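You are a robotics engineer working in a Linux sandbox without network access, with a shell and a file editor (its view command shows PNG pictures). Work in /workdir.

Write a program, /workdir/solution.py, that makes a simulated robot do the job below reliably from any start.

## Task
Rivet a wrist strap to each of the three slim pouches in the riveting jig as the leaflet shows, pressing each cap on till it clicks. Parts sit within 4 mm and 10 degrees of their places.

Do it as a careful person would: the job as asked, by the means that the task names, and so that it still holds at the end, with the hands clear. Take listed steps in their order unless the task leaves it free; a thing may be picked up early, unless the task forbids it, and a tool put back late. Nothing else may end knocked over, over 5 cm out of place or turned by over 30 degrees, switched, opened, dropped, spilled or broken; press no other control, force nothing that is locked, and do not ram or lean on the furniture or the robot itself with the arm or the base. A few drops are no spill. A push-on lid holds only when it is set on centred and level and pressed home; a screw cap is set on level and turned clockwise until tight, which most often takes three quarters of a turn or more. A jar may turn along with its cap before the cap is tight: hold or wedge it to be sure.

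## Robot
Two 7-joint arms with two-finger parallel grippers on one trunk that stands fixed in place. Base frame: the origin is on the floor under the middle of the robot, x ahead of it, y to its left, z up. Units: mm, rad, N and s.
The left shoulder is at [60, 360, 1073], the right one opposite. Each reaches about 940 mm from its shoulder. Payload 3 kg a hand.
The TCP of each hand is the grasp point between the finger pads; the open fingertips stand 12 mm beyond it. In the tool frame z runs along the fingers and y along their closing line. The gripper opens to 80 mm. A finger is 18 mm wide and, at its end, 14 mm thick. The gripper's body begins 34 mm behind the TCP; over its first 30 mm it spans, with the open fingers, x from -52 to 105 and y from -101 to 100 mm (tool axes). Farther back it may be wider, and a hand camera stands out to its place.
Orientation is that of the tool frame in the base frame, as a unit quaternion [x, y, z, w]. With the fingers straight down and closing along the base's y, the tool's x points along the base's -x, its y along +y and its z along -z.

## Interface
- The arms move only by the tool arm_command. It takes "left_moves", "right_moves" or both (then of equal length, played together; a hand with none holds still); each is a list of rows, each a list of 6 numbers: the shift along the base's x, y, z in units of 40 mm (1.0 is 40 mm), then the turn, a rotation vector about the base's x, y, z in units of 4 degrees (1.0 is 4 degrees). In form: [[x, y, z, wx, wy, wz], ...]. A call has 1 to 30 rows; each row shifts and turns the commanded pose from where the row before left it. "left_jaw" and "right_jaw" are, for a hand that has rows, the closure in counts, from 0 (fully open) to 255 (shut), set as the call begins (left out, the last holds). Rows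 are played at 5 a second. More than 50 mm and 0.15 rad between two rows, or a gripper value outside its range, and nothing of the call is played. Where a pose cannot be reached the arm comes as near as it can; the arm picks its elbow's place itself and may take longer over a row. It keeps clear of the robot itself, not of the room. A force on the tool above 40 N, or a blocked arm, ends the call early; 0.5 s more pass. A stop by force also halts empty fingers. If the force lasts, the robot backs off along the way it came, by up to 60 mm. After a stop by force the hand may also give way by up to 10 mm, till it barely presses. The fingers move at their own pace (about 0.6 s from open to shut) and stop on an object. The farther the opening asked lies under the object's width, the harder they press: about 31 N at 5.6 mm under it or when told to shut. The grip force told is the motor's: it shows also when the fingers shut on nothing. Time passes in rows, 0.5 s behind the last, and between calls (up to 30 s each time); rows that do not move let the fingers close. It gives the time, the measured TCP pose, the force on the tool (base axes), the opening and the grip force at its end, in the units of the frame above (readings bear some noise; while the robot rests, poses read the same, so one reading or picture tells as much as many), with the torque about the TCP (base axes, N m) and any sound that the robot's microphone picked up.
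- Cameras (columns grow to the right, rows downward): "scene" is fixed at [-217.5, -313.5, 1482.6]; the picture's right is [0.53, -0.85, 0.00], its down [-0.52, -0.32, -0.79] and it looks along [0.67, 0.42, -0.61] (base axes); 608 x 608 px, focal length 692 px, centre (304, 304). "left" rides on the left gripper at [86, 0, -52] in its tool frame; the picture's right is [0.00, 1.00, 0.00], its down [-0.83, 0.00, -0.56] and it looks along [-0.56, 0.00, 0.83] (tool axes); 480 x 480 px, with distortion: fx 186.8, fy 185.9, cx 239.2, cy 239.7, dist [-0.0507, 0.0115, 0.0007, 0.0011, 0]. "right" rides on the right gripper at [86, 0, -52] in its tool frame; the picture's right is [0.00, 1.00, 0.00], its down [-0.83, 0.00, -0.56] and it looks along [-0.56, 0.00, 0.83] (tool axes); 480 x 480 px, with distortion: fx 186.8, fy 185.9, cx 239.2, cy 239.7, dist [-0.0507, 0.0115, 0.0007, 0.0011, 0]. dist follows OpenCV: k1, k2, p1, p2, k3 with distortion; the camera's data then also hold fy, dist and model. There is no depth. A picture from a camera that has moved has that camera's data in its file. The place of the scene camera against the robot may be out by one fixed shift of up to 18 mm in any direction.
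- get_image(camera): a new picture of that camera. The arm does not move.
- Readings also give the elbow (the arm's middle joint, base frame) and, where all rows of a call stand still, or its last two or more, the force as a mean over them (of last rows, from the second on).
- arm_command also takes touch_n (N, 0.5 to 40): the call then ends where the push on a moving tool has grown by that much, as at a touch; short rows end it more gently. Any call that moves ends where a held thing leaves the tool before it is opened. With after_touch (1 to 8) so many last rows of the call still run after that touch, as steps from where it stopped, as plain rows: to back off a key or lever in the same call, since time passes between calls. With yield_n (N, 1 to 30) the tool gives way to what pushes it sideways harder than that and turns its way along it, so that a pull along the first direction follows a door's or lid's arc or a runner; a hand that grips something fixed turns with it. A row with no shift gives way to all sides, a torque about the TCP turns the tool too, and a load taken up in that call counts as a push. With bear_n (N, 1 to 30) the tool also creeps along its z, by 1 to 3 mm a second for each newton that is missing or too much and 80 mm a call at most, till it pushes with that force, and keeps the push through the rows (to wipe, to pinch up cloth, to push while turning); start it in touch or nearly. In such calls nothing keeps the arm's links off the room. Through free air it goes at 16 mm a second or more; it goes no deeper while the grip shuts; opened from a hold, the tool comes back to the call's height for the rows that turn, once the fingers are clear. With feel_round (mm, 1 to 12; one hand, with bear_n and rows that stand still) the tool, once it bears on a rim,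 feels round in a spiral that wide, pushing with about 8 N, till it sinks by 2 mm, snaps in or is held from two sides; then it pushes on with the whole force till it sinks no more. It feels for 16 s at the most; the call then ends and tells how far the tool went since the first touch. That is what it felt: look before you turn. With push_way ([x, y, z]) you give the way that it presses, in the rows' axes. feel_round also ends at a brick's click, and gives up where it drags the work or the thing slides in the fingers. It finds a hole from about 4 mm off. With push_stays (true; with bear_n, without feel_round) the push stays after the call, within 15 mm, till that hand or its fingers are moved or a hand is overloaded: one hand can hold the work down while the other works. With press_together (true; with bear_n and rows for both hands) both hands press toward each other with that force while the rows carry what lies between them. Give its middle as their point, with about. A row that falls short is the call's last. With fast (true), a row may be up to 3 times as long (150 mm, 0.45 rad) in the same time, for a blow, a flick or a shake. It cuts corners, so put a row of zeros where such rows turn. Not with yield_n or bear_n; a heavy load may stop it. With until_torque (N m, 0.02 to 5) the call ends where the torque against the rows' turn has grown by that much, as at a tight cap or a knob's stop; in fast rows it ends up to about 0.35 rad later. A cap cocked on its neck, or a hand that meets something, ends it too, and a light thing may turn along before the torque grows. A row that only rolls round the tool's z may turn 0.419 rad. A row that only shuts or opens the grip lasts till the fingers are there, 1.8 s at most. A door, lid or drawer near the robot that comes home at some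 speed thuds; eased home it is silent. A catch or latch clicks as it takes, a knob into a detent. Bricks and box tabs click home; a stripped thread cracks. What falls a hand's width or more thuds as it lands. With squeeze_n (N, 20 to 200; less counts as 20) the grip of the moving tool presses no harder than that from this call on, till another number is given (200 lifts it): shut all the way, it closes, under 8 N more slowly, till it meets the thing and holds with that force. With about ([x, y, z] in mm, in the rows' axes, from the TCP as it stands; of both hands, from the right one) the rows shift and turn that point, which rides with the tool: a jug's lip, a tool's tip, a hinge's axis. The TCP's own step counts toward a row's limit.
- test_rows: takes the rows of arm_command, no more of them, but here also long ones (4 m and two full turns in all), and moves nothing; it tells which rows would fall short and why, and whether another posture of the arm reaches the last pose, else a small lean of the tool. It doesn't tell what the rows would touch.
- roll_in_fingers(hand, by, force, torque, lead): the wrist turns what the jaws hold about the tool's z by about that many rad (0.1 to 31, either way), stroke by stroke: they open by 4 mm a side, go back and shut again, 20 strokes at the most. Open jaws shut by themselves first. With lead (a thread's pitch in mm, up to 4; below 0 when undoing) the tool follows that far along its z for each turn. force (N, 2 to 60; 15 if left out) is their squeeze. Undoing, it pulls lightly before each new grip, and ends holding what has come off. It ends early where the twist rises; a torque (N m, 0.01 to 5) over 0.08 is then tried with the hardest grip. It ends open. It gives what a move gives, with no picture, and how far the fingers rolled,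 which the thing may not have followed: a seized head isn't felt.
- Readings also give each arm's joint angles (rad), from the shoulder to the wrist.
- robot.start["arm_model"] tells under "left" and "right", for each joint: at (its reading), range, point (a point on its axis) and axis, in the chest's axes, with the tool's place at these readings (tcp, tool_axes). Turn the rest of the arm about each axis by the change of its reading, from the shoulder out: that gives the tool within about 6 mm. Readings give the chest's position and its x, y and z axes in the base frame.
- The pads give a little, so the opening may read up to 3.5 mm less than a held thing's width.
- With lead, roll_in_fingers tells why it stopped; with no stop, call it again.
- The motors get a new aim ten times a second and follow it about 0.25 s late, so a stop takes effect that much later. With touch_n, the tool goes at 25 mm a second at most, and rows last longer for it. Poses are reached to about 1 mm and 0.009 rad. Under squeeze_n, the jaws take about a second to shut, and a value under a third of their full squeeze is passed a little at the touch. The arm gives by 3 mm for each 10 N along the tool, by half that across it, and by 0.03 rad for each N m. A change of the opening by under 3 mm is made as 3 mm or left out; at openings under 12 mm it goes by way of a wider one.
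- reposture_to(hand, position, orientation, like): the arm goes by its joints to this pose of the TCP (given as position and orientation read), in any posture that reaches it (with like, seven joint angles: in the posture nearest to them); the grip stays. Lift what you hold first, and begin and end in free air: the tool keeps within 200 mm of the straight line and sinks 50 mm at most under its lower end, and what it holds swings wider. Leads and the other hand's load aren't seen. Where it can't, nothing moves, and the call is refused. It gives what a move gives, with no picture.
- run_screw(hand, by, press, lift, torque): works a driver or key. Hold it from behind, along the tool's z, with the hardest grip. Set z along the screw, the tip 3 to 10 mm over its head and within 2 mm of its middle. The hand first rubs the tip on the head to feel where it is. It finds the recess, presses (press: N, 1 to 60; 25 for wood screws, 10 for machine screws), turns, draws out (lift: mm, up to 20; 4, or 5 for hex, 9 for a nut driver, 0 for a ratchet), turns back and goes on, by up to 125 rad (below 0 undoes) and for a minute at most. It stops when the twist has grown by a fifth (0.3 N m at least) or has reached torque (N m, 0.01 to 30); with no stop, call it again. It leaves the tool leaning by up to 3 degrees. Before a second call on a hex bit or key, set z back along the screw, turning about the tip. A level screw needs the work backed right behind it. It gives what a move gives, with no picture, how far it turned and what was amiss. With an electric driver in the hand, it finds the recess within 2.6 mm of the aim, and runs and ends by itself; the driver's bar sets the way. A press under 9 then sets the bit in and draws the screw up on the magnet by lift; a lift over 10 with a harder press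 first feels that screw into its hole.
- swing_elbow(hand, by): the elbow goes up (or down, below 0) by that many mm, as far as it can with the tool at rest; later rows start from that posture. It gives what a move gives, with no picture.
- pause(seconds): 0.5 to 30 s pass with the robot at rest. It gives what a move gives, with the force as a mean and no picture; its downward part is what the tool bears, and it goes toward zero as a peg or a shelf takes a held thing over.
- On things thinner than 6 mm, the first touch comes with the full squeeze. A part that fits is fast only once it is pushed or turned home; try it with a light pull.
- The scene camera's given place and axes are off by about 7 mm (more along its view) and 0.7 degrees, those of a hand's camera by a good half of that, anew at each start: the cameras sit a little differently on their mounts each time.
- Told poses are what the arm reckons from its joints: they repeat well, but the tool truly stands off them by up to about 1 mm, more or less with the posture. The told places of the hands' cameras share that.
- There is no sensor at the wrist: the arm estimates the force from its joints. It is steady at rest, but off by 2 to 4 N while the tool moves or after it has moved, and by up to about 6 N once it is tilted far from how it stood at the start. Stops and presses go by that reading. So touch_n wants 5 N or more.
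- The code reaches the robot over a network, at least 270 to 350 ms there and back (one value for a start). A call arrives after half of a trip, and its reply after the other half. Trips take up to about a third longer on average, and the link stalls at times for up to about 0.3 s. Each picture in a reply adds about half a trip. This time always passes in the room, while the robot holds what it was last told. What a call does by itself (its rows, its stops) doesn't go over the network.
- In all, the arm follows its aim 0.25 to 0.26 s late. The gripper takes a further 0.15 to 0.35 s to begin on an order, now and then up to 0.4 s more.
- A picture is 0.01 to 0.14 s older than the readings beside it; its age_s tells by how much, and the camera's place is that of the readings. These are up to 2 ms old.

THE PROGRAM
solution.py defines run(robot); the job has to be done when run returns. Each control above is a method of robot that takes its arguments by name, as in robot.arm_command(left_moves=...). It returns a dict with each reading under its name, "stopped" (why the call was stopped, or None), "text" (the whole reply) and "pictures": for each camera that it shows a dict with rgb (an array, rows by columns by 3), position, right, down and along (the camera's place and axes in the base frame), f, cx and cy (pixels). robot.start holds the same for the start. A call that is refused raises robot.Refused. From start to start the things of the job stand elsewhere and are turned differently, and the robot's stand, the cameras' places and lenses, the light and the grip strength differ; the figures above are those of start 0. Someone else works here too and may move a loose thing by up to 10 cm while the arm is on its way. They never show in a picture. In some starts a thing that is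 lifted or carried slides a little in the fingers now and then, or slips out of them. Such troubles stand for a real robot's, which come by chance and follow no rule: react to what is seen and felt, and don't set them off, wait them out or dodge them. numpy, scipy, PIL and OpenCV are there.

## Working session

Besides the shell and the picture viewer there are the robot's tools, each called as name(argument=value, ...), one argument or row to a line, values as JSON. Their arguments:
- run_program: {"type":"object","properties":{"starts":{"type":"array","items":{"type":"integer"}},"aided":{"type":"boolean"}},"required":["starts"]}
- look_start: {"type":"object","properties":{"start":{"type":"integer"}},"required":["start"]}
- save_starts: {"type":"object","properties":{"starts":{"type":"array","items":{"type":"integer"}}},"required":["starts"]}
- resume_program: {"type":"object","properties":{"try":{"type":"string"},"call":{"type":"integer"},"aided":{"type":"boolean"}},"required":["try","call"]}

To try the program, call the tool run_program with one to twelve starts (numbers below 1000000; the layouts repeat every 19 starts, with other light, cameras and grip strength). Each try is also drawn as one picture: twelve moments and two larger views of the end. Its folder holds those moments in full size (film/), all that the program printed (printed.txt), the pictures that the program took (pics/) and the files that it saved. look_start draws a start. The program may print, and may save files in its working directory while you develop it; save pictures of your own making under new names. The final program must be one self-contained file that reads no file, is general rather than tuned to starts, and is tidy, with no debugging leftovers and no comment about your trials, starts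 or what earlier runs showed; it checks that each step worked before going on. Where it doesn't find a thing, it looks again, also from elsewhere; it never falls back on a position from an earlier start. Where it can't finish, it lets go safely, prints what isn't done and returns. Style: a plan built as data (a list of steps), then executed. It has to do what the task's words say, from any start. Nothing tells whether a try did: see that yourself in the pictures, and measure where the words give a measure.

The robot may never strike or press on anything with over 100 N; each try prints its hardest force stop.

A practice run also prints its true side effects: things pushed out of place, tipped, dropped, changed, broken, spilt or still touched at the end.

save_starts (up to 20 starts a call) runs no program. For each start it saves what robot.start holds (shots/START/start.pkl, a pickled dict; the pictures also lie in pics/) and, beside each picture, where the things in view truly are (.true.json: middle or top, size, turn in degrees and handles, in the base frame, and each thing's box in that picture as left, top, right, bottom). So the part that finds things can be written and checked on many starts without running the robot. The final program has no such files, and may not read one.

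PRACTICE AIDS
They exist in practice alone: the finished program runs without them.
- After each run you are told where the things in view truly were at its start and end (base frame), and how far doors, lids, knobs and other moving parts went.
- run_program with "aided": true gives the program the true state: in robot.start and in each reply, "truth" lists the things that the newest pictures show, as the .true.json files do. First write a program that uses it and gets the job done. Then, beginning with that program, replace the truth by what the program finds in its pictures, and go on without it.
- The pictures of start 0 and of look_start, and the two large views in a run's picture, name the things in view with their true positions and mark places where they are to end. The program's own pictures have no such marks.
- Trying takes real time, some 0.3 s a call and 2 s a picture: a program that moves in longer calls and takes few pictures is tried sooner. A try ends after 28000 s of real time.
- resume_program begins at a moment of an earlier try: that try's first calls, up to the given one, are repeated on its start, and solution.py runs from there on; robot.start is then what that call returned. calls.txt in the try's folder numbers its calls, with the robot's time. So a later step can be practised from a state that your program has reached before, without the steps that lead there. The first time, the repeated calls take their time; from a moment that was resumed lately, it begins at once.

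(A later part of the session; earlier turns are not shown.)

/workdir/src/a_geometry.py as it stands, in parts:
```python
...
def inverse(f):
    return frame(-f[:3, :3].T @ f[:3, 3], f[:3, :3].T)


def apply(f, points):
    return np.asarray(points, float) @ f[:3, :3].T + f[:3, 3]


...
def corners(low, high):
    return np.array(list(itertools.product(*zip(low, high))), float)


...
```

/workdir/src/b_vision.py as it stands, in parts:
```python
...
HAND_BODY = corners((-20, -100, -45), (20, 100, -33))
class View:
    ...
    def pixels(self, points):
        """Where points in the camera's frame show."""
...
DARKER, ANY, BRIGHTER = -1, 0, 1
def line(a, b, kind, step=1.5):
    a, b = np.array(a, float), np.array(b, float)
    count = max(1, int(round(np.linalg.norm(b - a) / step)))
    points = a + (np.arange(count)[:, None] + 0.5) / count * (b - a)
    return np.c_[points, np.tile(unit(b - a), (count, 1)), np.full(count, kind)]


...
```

View /workdir/tmp/a.png

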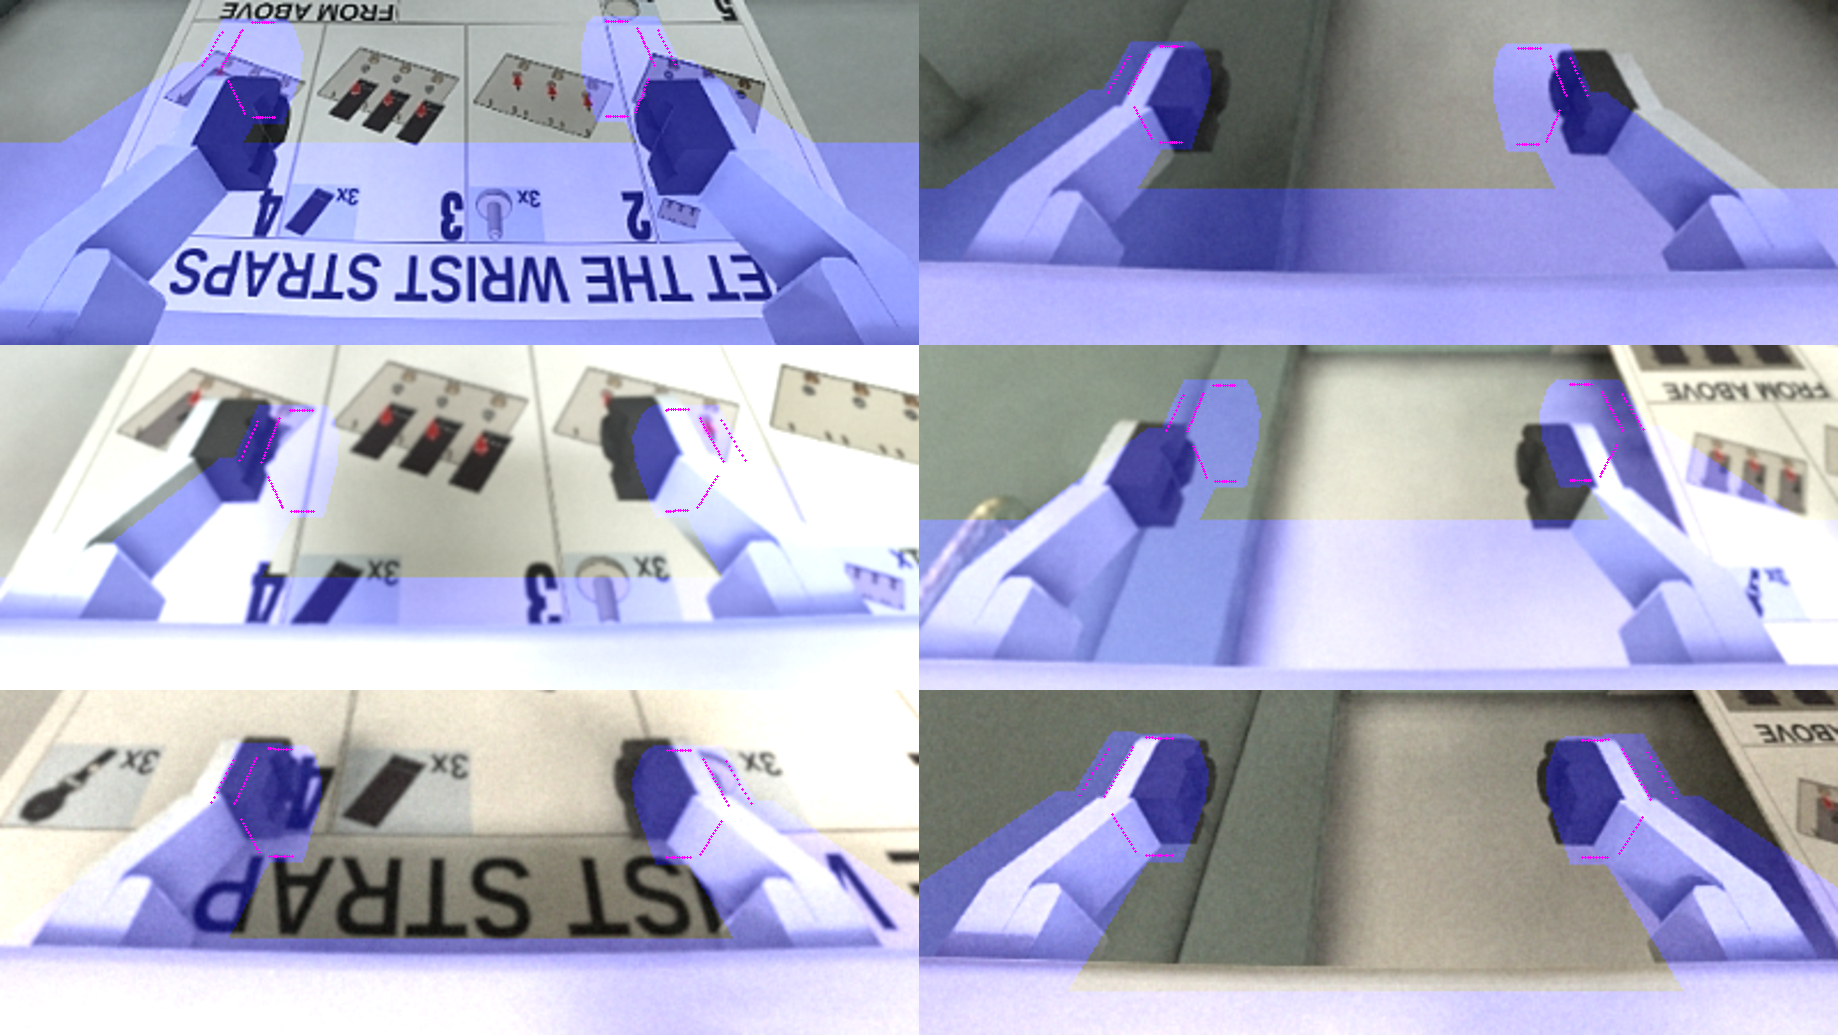

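```bash
cd /workdir; ls; ls dev src runs; cat src/a_geometry.py; cat src/b_vision.py
```

```text
dev
pics
runs
shots
solution.py
src
start0
tmp
dev:
base.py
cal4.pkl
e1.py
e2.py
e3.py
e4.py
geo.py
lib.py
t1.py
t2.py
t3.py
t4.py
t5.py
view.py

runs:
002_start0
003_start0
004_start0
005_start0
006_start0

src:
a_geometry.py
b_vision.py
"""Rivet a wrist strap to each of three pouches in the riveting jig.

The leaflet's order is kept: posts into the anvils, pouches over the posts,
strap tabs over the posts, caps pressed on. Every part is found and measured
by fitting its outline to the hand cameras' pictures. Lengths are in mm and
angles in degrees.
"""
import itertools
import math
import re
from collections import namedtuple

import cv2
import numpy as np
from scipy.spatial.transform import Rotation


# ---------------------------------------------------------------- geometry

def frame(position=(0, 0, 0), axes=None):
    result = np.eye(4)
    result[:3, 3] = position
    if axes is not None:
        result[:3, :3] = axes
    return result


def turn(*vector):
    """Rotation matrix of a rotation vector."""
    return cv2.Rodrigues(np.radians(np.array(vector, float)))[0]


def level(x, y, z, yaw=0.0):
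    return frame((x, y, z), turn(0, 0, yaw))


def nudge(six):
    """Frame of a small shift and rotation vector."""
    return frame(six[:3], turn(*six[3:6]))


def inverse(f):
    return frame(-f[:3, :3].T @ f[:3, 3], f[:3, :3].T)


def apply(f, points):
    return np.asarray(points, float) @ f[:3, :3].T + f[:3, 3]


def unit(v):
    return v / np.maximum(np.linalg.norm(v, axis=-1, keepdims=True), 1e-9)


def wrap(angle):
    return (angle + 180.0) % 360.0 - 180.0


def heading(v):
    return math.degrees(math.atan2(v[1], v[0]))


def yaw_of(f):
    return heading(f[:3, 0])


def lean_of(f):
    """Angle of the frame's z axis from the vertical."""
    return math.degrees(math.acos(np.clip(f[2, 2], -1, 1)))


def apart(a, b):
    """Horizontal distance."""
    return math.hypot(a[0] - b[0], a[1] - b[1])


def span(low, high, step):
    return np.linspace(low, high, int(round((high - low) / step)) + 1)


def corners(low, high):
    return np.array(list(itertools.product(*zip(low, high))), float)


FINGERS_DOWN = np.diag([-1.0, 1.0, -1.0])


def tool_frame(pose):
    """Frame of a pose (x, y, z, yaw, tilt). At yaw 0 the camera is on the
    robot's side of the hand; a positive tilt raises the camera."""
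    return frame(pose[:3], turn(0, 0, pose[3]) @ FINGERS_DOWN @ turn(0, pose[4], 0))


# ---------------------------------------------------------------- pictures

NOMINAL_MOUNT = frame((86.3, 0, -52.0), turn(0, -34.2, 0) @ turn(0, 0, 90))
FINGERTIP = 12.0
FINGER_HULLS = (
    [(x, y, z) for y in (-0.3, 14.6) for x, z in ((9.3, 9.9), (4, 12.3), (-6, 12.3), (-9.3, 8), (-9.3, -6), (9.3, -6))],
    [(x, y, z) for x in (-10.5, 10.5) for y, z in ((7.5, -5), (17, -5), (14, -40), (34, -28))],
)
HAND_BODY = corners((-20, -100, -45), (20, 100, -33))


class View:
    """A hand camera's picture. `mount` is the camera's frame in the tool's."""

    def __init__(self, picture, mount, opening):
        u, _, vt = np.linalg.svd(np.stack([picture['right'], picture['down'], picture['along']], 1))
        self.tool = frame(picture['position'], u @ vt) @ inverse(NOMINAL_MOUNT)
        self.mount = mount
        self.opening = opening
        self.focal = np.array([picture['f'], picture.get('fy', picture['f'])], float)
        self.centre = np.array([picture['cx'], picture['cy']], float)
        self.dist = [float(d) for d in picture.get('dist', np.zeros(5))]
        self.rgb = np.asarray(picture['rgb'], np.float32)
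        self.smooth = cv2.GaussianBlur(self.rgb, (0, 0), 0.7)
        self.hidden = self.gripper_mask()

    @property
    def camera(self):
        return self.tool @ self.mount

    def pixels(self, points):
        """Where points in the camera's frame show."""
        depth = np.maximum(points[..., 2], 1.0)
        x, y = np.clip(points[..., 0] / depth, -3, 3), np.clip(points[..., 1] / depth, -3, 3)
        k1, k2, p1, p2, k3 = self.dist
        r = x * x + y * y
        gain = 1 + r * (k1 + r * (k2 + r * k3))
        bent = np.stack([x * gain + 2 * p1 * x * y + p2 * (r + 2 * x * x),
                         y * gain + 2 * p2 * x * y + p1 * (r + 2 * y * y)], -1)
        return bent * self.focal + self.centre

    def project(self, points):
        return self.pixels(apply(inverse(self.camera), points))

    def gripper_mask(self):
        mask = np.zeros(self.rgb.shape[:2], np.uint8)
        hulls = [(np.array(hull) + (0, self.opening / 2, 0)) * (1, side, 1)
                 for hull in FINGER_HULLS for side in (1, -1)]
        for hull in hulls:
            uv = self.pixels(apply(inverse(self.mount), hull))
            cv2.fillConvexPoly(mask, cv2.convexHull(np.round(uv * 8).astype(np.int32)), 1, shift=3)
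        mask[int(self.pixels(apply(inverse(self.mount), HAND_BODY))[:, 1].min()) - 6:] = 1
        return cv2.dilate(mask, np.ones((3, 3), np.uint8))

    def shows(self, uv, past_gripper=True):
        rows, columns = self.hidden.shape
        inside = (uv[..., 0] > 3) & (uv[..., 0] < columns - 4) & (uv[..., 1] > 3) & (uv[..., 1] < rows - 4)
        if not past_gripper:
            return inside
        u = np.clip(np.round(uv[..., 0]), 0, columns - 1).astype(int)
        v = np.clip(np.round(uv[..., 1]), 0, rows - 1).astype(int)
        return inside & (self.hidden[v, u] == 0)


def sample(image, uv, method=cv2.INTER_LINEAR):
    uv = uv.astype(np.float32)
    return cv2.remap(image, uv[..., 0], uv[..., 1], method, borderMode=cv2.BORDER_REPLICATE)


# ---------------------------------------------------------------- outlines
# An outline is an array with a row for each point on a thing's edges: the
# point, the edge's direction and the kind of step in colour. Seen from the
# camera, the thing lies to the left of the direction.

DARKER, ANY, BRIGHTER = -1, 0, 1


def line(a, b, kind, step=1.5):
    a, b = np.array(a, float), np.array(b, float)
    count = max(1, int(round(np.linalg.norm(b - a) / step)))
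    points = a + (np.arange(count)[:, None] + 0.5) / count * (b - a)
    return np.c_[points, np.tile(unit(b - a), (count, 1)), np.full(count, kind)]


def polyline(points, z, kind, step=1.5):
    return np.vstack([line((*a, z), (*b, z), kind, step) for a, b in zip(points, points[1:])])


def circle(centre, radius, kind, count=32):
    angle = (np.arange(count) + 0.5) * 2 * np.pi / count
    out = np.c_[np.cos(angle), np.sin(angle), np.zeros(count)]
    return np.c_[np.array(centre) + radius * out, -out[:, 1], out[:, 0], out[:, 2], np.full(count, kind)]


def facing(outline, eye):
    """For level edges: the cosine between the way out of the thing and the way to the eye."""
    out = np.c_[outline[:, 4], -outline[:, 3], np.zeros(len(outline))]
    return (out * unit(eye - outline[:, :3])).sum(1)


def mirrored(outline):
    return np.vstack([outline, outline * (1, -1, 1, -1, 1, -1, 1)])


def finger_outline(opening):
    one = np.vstack([
        line((9, 9.45, 7.5), (9, 9.45, -4.5), DARKER, 0.8),
        line((9, 14.3, 7.0), (9, 14.3, -4.5), BRIGHTER, 1.2),
        line((9, 2.0, 9.7), (9, 8.0, 9.7), DARKER, 0.6),
        line((7, 8.0, -6.05), (-7, 8.0, -6.05), DARKER, 1.2),
        line((-9, 7.0, -5.5), (-9, 1.2, -5.5), DARKER, 0.6),
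    ])
    one[:, 1] += opening / 2
    return mirrored(one)


# ---------------------------------------------------------------- fitting

Sight = namedtuple('Sight', 'view shape place past_gripper', defaults=(True,))
Sight.__doc__ = """One thing in one picture. place(x) gives the thing's frame in the camera's
for the unknowns x; shape(eye) gives its outline as seen from a point in its own frame."""
Fit = namedtuple('Fit', 'x support')


def trace(view, outline, placed):
    """Pixels of the outline and their outward normals, for one frame or a stack of frames."""
    axes = np.swapaxes(placed[..., :3, :3], -1, -2)
    points = outline[:, :3] @ axes + placed[..., None, :3, 3]
    uv = view.pixels(points)
    along = unit(view.pixels(points + 0.2 * outline[:, 3:6] @ axes) - uv)
    return uv, np.stack([-along[..., 1], along[..., 0]], -1)


def contrast(inside, outside, kind):
    """Strength of the step between two colours, against their brightness."""
    step = inside - outside
    light = step.mean(-1)
    tint = np.linalg.norm(step - light[..., None], axis=-1)
    return np.where(kind == ANY, np.hypot(light, 1.5 * tint), light * kind)


def find_edges(view, uv, normals, kind, reach):
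    """For each point the offset along its normal to the best edge, and the edge's strength."""
    offsets = span(-reach - 0.75, reach + 0.75, 0.25)
    profile = sample(view.smooth, uv[:, None] + offsets[:, None] * normals[:, None], cv2.INTER_CUBIC)
    steps = contrast(profile[:, :-4], profile[:, 4:], kind[:, None])
    offsets = offsets[2:-2]
    middle = steps[:, 1:-1]
    peaks = np.where((middle >= steps[:, :-2]) & (middle >= steps[:, 2:]), middle, 0)
    best = (peaks * np.exp(-0.7 * (offsets[1:-1] / reach) ** 2)).argmax(1)
    rows = np.arange(len(uv))
    a, b, c = (steps[rows, best + k] for k in range(3))
    fine = np.clip(0.5 * (a - c) / np.minimum(a - 2 * b + c, -1e-6), -1, 1)
    strength = np.maximum(peaks[rows, best], 0) / (profile.mean((1, 2)) + 20)
    return offsets[best + 1] + 0.25 * fine, strength


def fit(sights, start, spread, reaches=(4, 3, 2, 1.5, 1.5)):
    """Move the unknowns till the outlines lie on the pictures' edges. `spread` is how far each
    may be off its start. Also gives for each sight the share of its outline that met an edge."""
    start, spread = np.array(start, float), np.array(spread, float)
    x = start.copy()
    support = []
    for reach in reaches:
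        found = []
        for sight in sights:
            placed = sight.place(x)
            outline = sight.shape(inverse(placed)[:3, 3])
            uv, normals = trace(sight.view, outline, placed)
            keep = sight.view.shows(uv, sight.past_gripper)
            if keep.sum() < 6:
                found.append(None)
                continue
            outline, uv, normals = outline[keep], uv[keep], normals[keep]
            offset, strength = find_edges(sight.view, uv, normals, outline[:, 6], reach)
            found.append((outline[:, :3], uv + offset[:, None] * normals, normals, np.clip(strength / 0.05, 0, 1) ** 2))
        live = [(sight, f) for sight, f in zip(sights, found) if f]
        if not live:
            return Fit(x, [0.0] * len(sights))

        def misses(values):
            return [((s.view.pixels(apply(s.place(values), f[0])) - f[1]) * f[2]).sum(1) for s, f in live]

        miss = np.concatenate(misses(x))
        slope = np.stack([np.concatenate(misses(x + 0.02 * e)) - miss for e in np.eye(len(x))], 1) / 0.02
        trust = np.concatenate([f[3] for _, f in live])
        change = np.zeros(len(x))
        for scale in (reach / 2, reach / 3, reach / 4, reach / 4):
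            weight = trust / (1 + ((miss + slope @ change) / scale) ** 2) / 0.5 ** 2
            change = -np.linalg.solve(slope.T @ (weight[:, None] * slope) + np.diag(spread ** -2),
                                      slope.T @ (weight * miss) + (x - start) / spread ** 2)
        x = x + change
        shares = iter(float(np.mean(f[3] * (np.abs(m) < 0.7))) for m, (_, f) in zip(misses(x), live))
        support = [next(shares) if f else 0.0 for f in found]
    return Fit(x, support)


def scores(view, outline, placed, blur=1.0, past_gripper=True):
    """How well the outline lies on edges, from 0 to 1, for each of a stack of frames."""
    image = cv2.GaussianBlur(view.rgb, (0, 0), blur)
    result = []
    for first in range(0, len(placed), 2000):
        uv, normals = trace(view, outline, placed[first:first + 2000])
        inside, outside = sample(image, uv - blur * normals), sample(image, uv + blur * normals)
        step = contrast(inside, outside, outline[:, 6]) / ((inside + outside).mean(-1) / 2 + 20)
        seen = view.shows(uv, past_gripper)
        result.append((np.tanh(step / 0.12) * seen).sum(1) / np.maximum(seen.sum(1), 0.5 * len(outline)))
    return np.concatenate(result)


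def shifted(base, shifts):
    """A stack of frames: `base` moved by each shift along the outer axes."""
    stack = np.tile(base, (len(shifts), 1, 1))
    stack[:, :3, 3] += shifts
    return stack


def grid(*ranges):
    return np.array(list(itertools.product(*ranges)), float)


def locate_fingers(view):
    """The camera's frame in the tool's, from the fingers in one picture."""
    outline = finger_outline(view.opening)
    shifts = grid(span(-7, 7, 0.7), span(-7, 7, 0.7), span(-12, 12, 1.0))
    placed = shifted(inverse(NOMINAL_MOUNT), -shifts)
    shift = shifts[scores(view, outline, placed, 1.2, past_gripper=False).argmax()]
    sight = Sight(view, lambda eye: outline, lambda x: inverse(NOMINAL_MOUNT @ nudge(x)), False)
    return fit([sight], (*shift, 0, 0, 0), (3, 3, 3, 0.3, 0.3, 0.3), (2.5, 2, 1.5, 1.5))
```

```bash
cd /workdir; cat dev/base.py dev/view.py dev/geo.py dev/lib.py dev/t5.py
```

```text
import math, pickle, time
import numpy as np
from scipy.spatial.transform import Rotation as Rot

DOWN = np.array([[-1., 0, 0], [0, 1, 0], [0, 0, -1]])
def orient(yaw=0., tilt=0.):
    return Rot.from_euler('z', yaw, degrees=True).as_matrix() @ DOWN @ Rot.from_euler('y', tilt, degrees=True).as_matrix()

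class X:
    def __init__(s, robot):
        s.r = robot; s.last = robot.start; s.log = []; s.keep('start', robot.start)
    def keep(s, tag, rep):
        d = {k: v for k, v in rep.items()}
        d['tag'] = tag
        s.log.append(d)
    def pose(s, h):
        return np.array(s.last[h + '_position'], float), Rot.from_quat(s.last[h + '_orientation']).as_matrix()
    def rows(s, h, p, R, step=35., turn=0.12):
        p0, R0 = s.pose(h)
        d = np.array(p, float) - p0
        w = Rot.from_matrix(R @ R0.T).as_rotvec() if R is not None else np.zeros(3)
        n = max(1, math.ceil(np.linalg.norm(d) / step), math.ceil(np.linalg.norm(w) / turn))
        return [list(d / n / 40) + list(np.degrees(w) / n / 4)] * n
    def cmd(s, tag, **kw):
        t = time.time()
        s.last = s.r.arm_command(**kw)
        s.keep(tag, s.last)
        h = 'left' if 'left_moves' in kw else 'right'
        L = s.last
        print(len(s.log)-1, tag, 't', L['time_s'], L[h+'_position'], L[h+'_orientation'], 'F', L[h+'_force'], 'w', L[h+'_gripper_width'], L[h+'_grip_force'], L['stopped'], list(L['pictures']), {k:v for k,v in L.items() if 'sound' in k})
        return L
    def go(s, h, p, R=None, jaw=None, tag='', step=35., still=1, **kw):
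        rows = s.rows(h, p, R, step) + [[0.] * 6] * still
        while rows:
            k = dict(kw); k[h + '_moves'] = [[float(v) for v in r] for r in rows[:30]]
            if jaw is not None: k[h + '_jaw'] = jaw
            L = s.cmd(tag, **k); rows = rows[30:]
        return L
    def pic(s, cam, tag=''):
        L = s.r.get_image(camera=cam); s.keep(tag, {**s.last, **L}); print(len(s.log)-1, 'pic', tag); return L
    def save(s):
        pickle.dump(s.log, open('log.pkl', 'wb'))
import pickle, sys, numpy as np
from PIL import Image, ImageDraw
def load(run): 
    import glob
    return pickle.load(open(glob.glob(f'/workdir/runs/{run:03d}_*/log.pkl')[0],'rb'))
def pic(L,i):
    return list(L[i]['pictures'].values())[0]
def sheet(ims, cols, out, labels=None):
    ims=[Image.fromarray(i) if isinstance(i,np.ndarray) else i for i in ims]
    w=max(i.size[0] for i in ims); h=max(i.size[1] for i in ims)
    W=Image.new('RGB',(w*cols,h*((len(ims)+cols-1)//cols)))
    d=ImageDraw.Draw(W)
    for k,i in enumerate(ims):
        W.paste(i,((k%cols)*w,(k//cols)*h))
        if labels: d.text(((k%cols)*w+3,(k//cols)*h+3),str(labels[k]),fill=(255,255,0))
    W.save('/workdir/tmp/'+out)
def crop(rgb,box,s,gain=1.):
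    im=Image.fromarray(np.clip(rgb*gain,0,255).astype(np.uint8)).crop(box)
    return im.resize((int(im.size[0]*s),int(im.size[1]*s)),Image.BICUBIC)
def grid(rgb,box,s,gain=1.,step=5,marks=None,lines=None):
    im=crop(rgb,box,s,gain); d=ImageDraw.Draw(im)
    f=lambda u,v:((u+.5-box[0])*s,(v+.5-box[1])*s)
    if step:
        for u in range((box[0]//step+1)*step,box[2],step):
            x=f(u,0)[0]; d.line([(x,0),(x,6)],fill=(255,255,0))
            if u%(2*step)==0: d.text((x-8,8),str(u),fill=(255,255,0))
        for v in range((box[1]//step+1)*step,box[3],step):
            y=f(0,v)[1]; d.line([(0,y),(6,y)],fill=(255,255,0))
            if v%(2*step)==0: d.text((8,y-5),str(v),fill=(255,255,0))
    for m in (marks if marks is not None else []):
        x,y=f(*m[:2]); d.ellipse([x-1,y-1,x+1,y+1],fill=(255,0,0) if len(m)<3 else m[2])
    for l in (lines or []):
        d.line([f(*p) for p in l],fill=(0,255,0))
    return im
import numpy as np, cv2
from scipy.spatial.transform import Rotation as Rot
np.set_printoptions(precision=3,suppress=True,linewidth=200)
class Cam:
    def __init__(s,p,R=None,t=None):
        s.p=p; s.rgb=p['rgb']
        if R is None:
            R=np.stack([p['right'],p['down'],p['along']],1); u,_,v=np.linalg.svd(R); R=u@v; t=np.array(p['position'],float)
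        s.R=R; s.t=t
        s.K=np.array([[p['f'],0,p['cx']],[0,p.get('fy',p['f']),p['cy']],[0,0,1.]]); s.d=np.array(p.get('dist',np.zeros(5)),float)
    def moved(s,v):
        return Cam(s.p,s.R@Rot.from_rotvec(v[3:6]).as_matrix(), s.t+s.R@v[:3])
    def proj(s,P):
        Q=(np.asarray(P,float)-s.t)@s.R
        x=Q[...,0]/Q[...,2]; y=Q[...,1]/Q[...,2]; r=x*x+y*y; k1,k2,p1,p2,k3=s.d
        g=1+r*(k1+r*(k2+r*k3))
        return np.stack([s.K[0,0]*(x*g+2*p1*x*y+p2*(r+2*x*x))+s.K[0,2], s.K[1,1]*(y*g+p1*(r+2*y*y)+2*p2*x*y)+s.K[1,2]],-1)
    def ray(s,uv):
        uv=np.asarray(uv,float)
        n=cv2.undistortPointsIter(uv.reshape(-1,1,2),s.K,s.d,None,None,(3,30,1e-9)).reshape(uv.shape)
        return np.concatenate([n,np.ones(n.shape[:-1]+(1,))],-1)@s.R.T
    def plane(s,uv,z):
        d=s.ray(uv); return s.t+d*((z-s.t[2])/d[...,2])[...,None]
    def ortho(s,x0,x1,y0,y1,z,k,img=None):
        # rows: x descending, cols: y descending (as the robot sees it)
        xs=x1-(np.arange(int((x1-x0)*k))+.5)/k; ys=y1-(np.arange(int((y1-y0)*k))+.5)/k
        X,Y=np.meshgrid(xs,ys,indexing='ij'); P=np.stack([X,Y,np.full_like(X,z)],-1)
        uv=s.proj(P).astype(np.float32)
        Q=(P-s.t)@s.R; bad=(Q[...,2]<5)|(np.hypot(Q[...,0],Q[...,1])>2.2*Q[...,2]); uv[bad]=-10
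        return cv2.remap(s.rgb if img is None else img,uv[...,0],uv[...,1],cv2.INTER_CUBIC), uv
def tool(e,h):
    return Rot.from_quat(e[h+'_orientation']).as_matrix(), np.array(e[h+'_position'],float)
from PIL import Image, ImageDraw
def orthogrid(c,x0,x1,y0,y1,z,k,gain=1.6,step=5):
    o=np.clip(c.ortho(x0,x1,y0,y1,z,k)[0]*gain,0,255).astype(np.uint8); im=Image.fromarray(o); d=ImageDraw.Draw(im)
    for x in range(int(np.ceil(x0/step))*step,int(x1)+1,step):
        for y in range(int(np.ceil(y0/step))*step,int(y1)+1,step):
            u,v=(y1-y)*k-.5,(x1-x)*k-.5; d.ellipse([u-1,v-1,u+1,v+1],fill=(0,255,255) if x%10==0 and y%10==0 else (0,120,255))
        if x%10==0: d.text((2,(x1-x)*k-5),str(x),fill=(255,255,0))
    for y in range(int(np.ceil(y0/10))*10,int(y1)+1,10): d.text(((y1-y)*k-8,2),str(y),fill=(255,255,0))
    d.text((5,im.size[1]-12),f'z={z}',fill=(255,0,0))
    return im
VL0=np.r_[0.529,-1.179,6.554,np.radians([0.137,-0.53,-0.139])]
def local(c,cx,cy,yaw):
    Rz=Rot.from_euler('z',-yaw,degrees=True).as_matrix()
    return Cam(c.p,Rz@c.R,Rz@(c.t-[cx,cy,0]))
import glob as _g
for _f in sorted(_g.glob('/workdir/src/[a-y]_*.py')):
    exec(compile(open(_f).read(), _f, 'exec'))
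import pickle
from view import *
np.set_printoptions(precision=2,suppress=True,linewidth=200)
def overlay(view, items, box=None, s=5, gain=1.5, pad=12):
    marks=[]
    for k,(outline,placed) in enumerate(items):
        uv,n=trace(view,outline,placed)
        ok=view.shows(uv)
        marks+= [(u,v,[(255,0,0),(0,255,0),(255,255,0),(0,255,255)][k%4] if o else (255,0,255)) for (u,v),o in zip(uv,ok)]
    if box is None:
        a=np.array([m[:2] for m in marks]); c=(a.min(0)+a.max(0))/2; r=int((a.max(0)-a.min(0)).max()/2+pad)
        box=(int(c[0]-r),int(c[1]-r),int(c[0]+r),int(c[1]+r))
        if s>50: s=s/(2*r)
    import view as V
    return V.grid(view.rgb,box,s,gain,0,marks)
grid=lambda *r: np.array(list(itertools.product(*r)),float)
from lib import *
import time
ims=[]
for s in range(19):
    e=pickle.load(open(f'../shots/{s}/start.pkl','rb'))
    for h in ('left','right'):
        v=View(e['pictures'][h],NOMINAL_MOUNT,80.)
        t=time.time(); f=locate_fingers(v)
        print(s,h,f.x,np.round(f.support,2),round(time.time()-t,2))
        v=View(e['pictures'][h],NOMINAL_MOUNT@nudge(f.x),80.)
        if s<3:
            v.rgb[...,2]+=60*v.hidden
            ims.append(overlay(v,[(finger_outline(80),inverse(v.mount))],(40,270,440,420),2.3))
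sheet(ims,2,'a.png')
```

```bash
cd /workdir; python - <<'E'
import re
p='src/b_vision.py'; s=open(p).read()
s=s.replace("""        line((9, 9.45, 7.5), (9, 9.45, -4.5), DARKER, 0.8),
        line((9, 14.3, 7.0), (9, 14.3, -4.5), BRIGHTER, 1.2),
        line((9, 2.0, 9.7), (9, 8.0, 9.7), DARKER, 0.6),
        line((7, 8.0, -6.05), (-7, 8.0, -6.05), DARKER, 1.2),
        line((-9, 7.0, -5.5), (-9, 1.2, -5.5), DARKER, 0.6),
""","""        line((9, 9.45, -4.5), (9, 9.45, 7.5), DARKER, 0.8),
        line((9, 14.3, -4.5), (9, 14.3, 7.0), BRIGHTER, 1.2),
        line((9, 8.0, 9.7), (9, 2.0, 9.7), DARKER, 0.6),
        line((-7, 8.0, -6.05), (7, 8.0, -6.05), DARKER, 1.2),
        line((-9, 1.2, -5.5), (-9, 7.0, -5.5), DARKER, 0.6),
""")
s=s.replace("HAND_BODY = corners((-20, -100, -45), (20, 100, -33))","HAND_BODY = (11.0, 0.0, -34.0)")
s=s.replace("mask[int(self.pixels(apply(inverse(self.mount), HAND_BODY))[:, 1].min()) - 6:] = 1","mask[int(self.pixels(apply(inverse(self.mount), HAND_BODY))[1]) - 6:] = 1")
open(p,'w').write(s)
E
cd dev; python t5.py
```

```text
0 left [-0.55 -1.55  6.27 -0.11 -0.25 -0.31] [0.95] 0.2
0 right [-2.9   2.35 -2.12 -0.13 -0.11 -0.32] [0.93] 0.18
1 left [ 4.79  1.53 -1.81 -0.23  0.15  0.34] [0.95] 0.18
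1 right [ 5.43 -4.53 -1.71 -0.24  0.05 -0.06] [1.] 0.18
2 left [ 0.5   2.01 -4.13 -0.19  0.03 -0.02] [0.92] 0.18
2 right [ 0.24  2.31 -1.58 -0.17 -0.01 -0.12] [1.] 0.18
3 left [-1.18 -3.4  -1.17 -0.19 -0.26 -0.02] [0.96] 0.18
3 right [ 2.62 -5.25 -3.11 -0.08  0.02 -0.33] [0.98] 0.18
4 left [-0.02 -1.54 -2.18 -0.3   0.19  0.18] [0.95] 0.18
4 right [-0.39  0.14  6.46  0.03  0.07  0.25] [1.] 0.18
5 left [ 0.22 -1.89  2.41 -0.23  0.1   0.16] [0.89] 0.18
5 right [ 0.93 -2.13  3.05 -0.25 -0.11 -0.26] [1.] 0.19
6 left [-1.57 -4.67 -8.88 -0.24 -0.05 -0.13] [0.96] 0.18
6 right [ 1.17 -2.6   5.43 -0.19  0.01 -0.07] [1.] 0.19
7 left [-2.92  3.11  0.02 -0.14 -0.14 -0.25] [0.85] 0.18
7 right [-1.48 -3.39 -0.66 -0.24 -0.03 -0.12] [1.] 0.19
8 left [ 0.83 -5.03 -2.42 -0.14 -0.09 -0.27] [1.] 0.19
8 right [-2.2  -1.09  3.61 -0.19 -0.09 -0.19] [0.97] 0.18
9 left [ 2.74 -2.04  3.72 -0.23  0.13  0.13] [0.84] 0.18
9 right [ 3.12  2.57  1.29 -0.11  0.24  0.31] [0.98] 0.18
10 left [ 3.11 -5.29  1.53 -0.35  0.09 -0.12] [0.91] 0.19
10 right [ 0.3  -3.28  2.22 -0.21 -0.03 -0.03] [1.] 0.18
11 left [ 0.4  -1.61 -7.76 -0.21  0.22  0.1 ] [0.94] 0.19
11 right [-0.35  2.99 -0.73 -0.23 -0.03 -0.07] [1.] 0.18
12 left [-0.07  1.8   5.95 -0.17 -0.14 -0.38] [1.] 0.18
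12 right [ 1.88 -0.21 -4.95 -0.21  0.27  0.68] [1.] 0.18
13 left [ 2.55  2.79  1.44 -0.26 -0.2  -0.28] [0.98] 0.18
13 right [-4.28  2.11 -6.05 -0.11 -0.09 -0.13] [0.94] 0.18
14 left [ 1.05 -1.5  -0.07 -0.06  0.06 -0.08] [0.83] 0.18
14 right [ 0.31 -2.76  4.36 -0.24 -0.05 -0.08] [0.99] 0.19
15 left [ 0.32 -2.37 -0.54 -0.37  0.06  0.13] [0.83] 0.18
15 right [  0.44  -3.89 -10.1   -0.26   0.01  -0.13] [1.] 0.18
16 left [-1.79 -3.66 -6.13 -0.21 -0.19 -0.27] [0.95] 0.18
16 right [-3.2  -0.75 -4.75 -0.2   0.15  0.1 ] [0.9] 0.18
17 left [ 1.42 -3.95 -9.32 -0.14  0.05 -0.  ] [0.89] 0.18
17 right [-0.54  3.04  7.42 -0.25 -0.06 -0.22] [1.] 0.18
18 left [ 1.06 -3.98  0.1  -0.1   0.08 -0.28] [0.92] 0.19
18 right [-0.47 -1.22  3.05 -0.2   0.05 -0.18] [1.] 0.18
```

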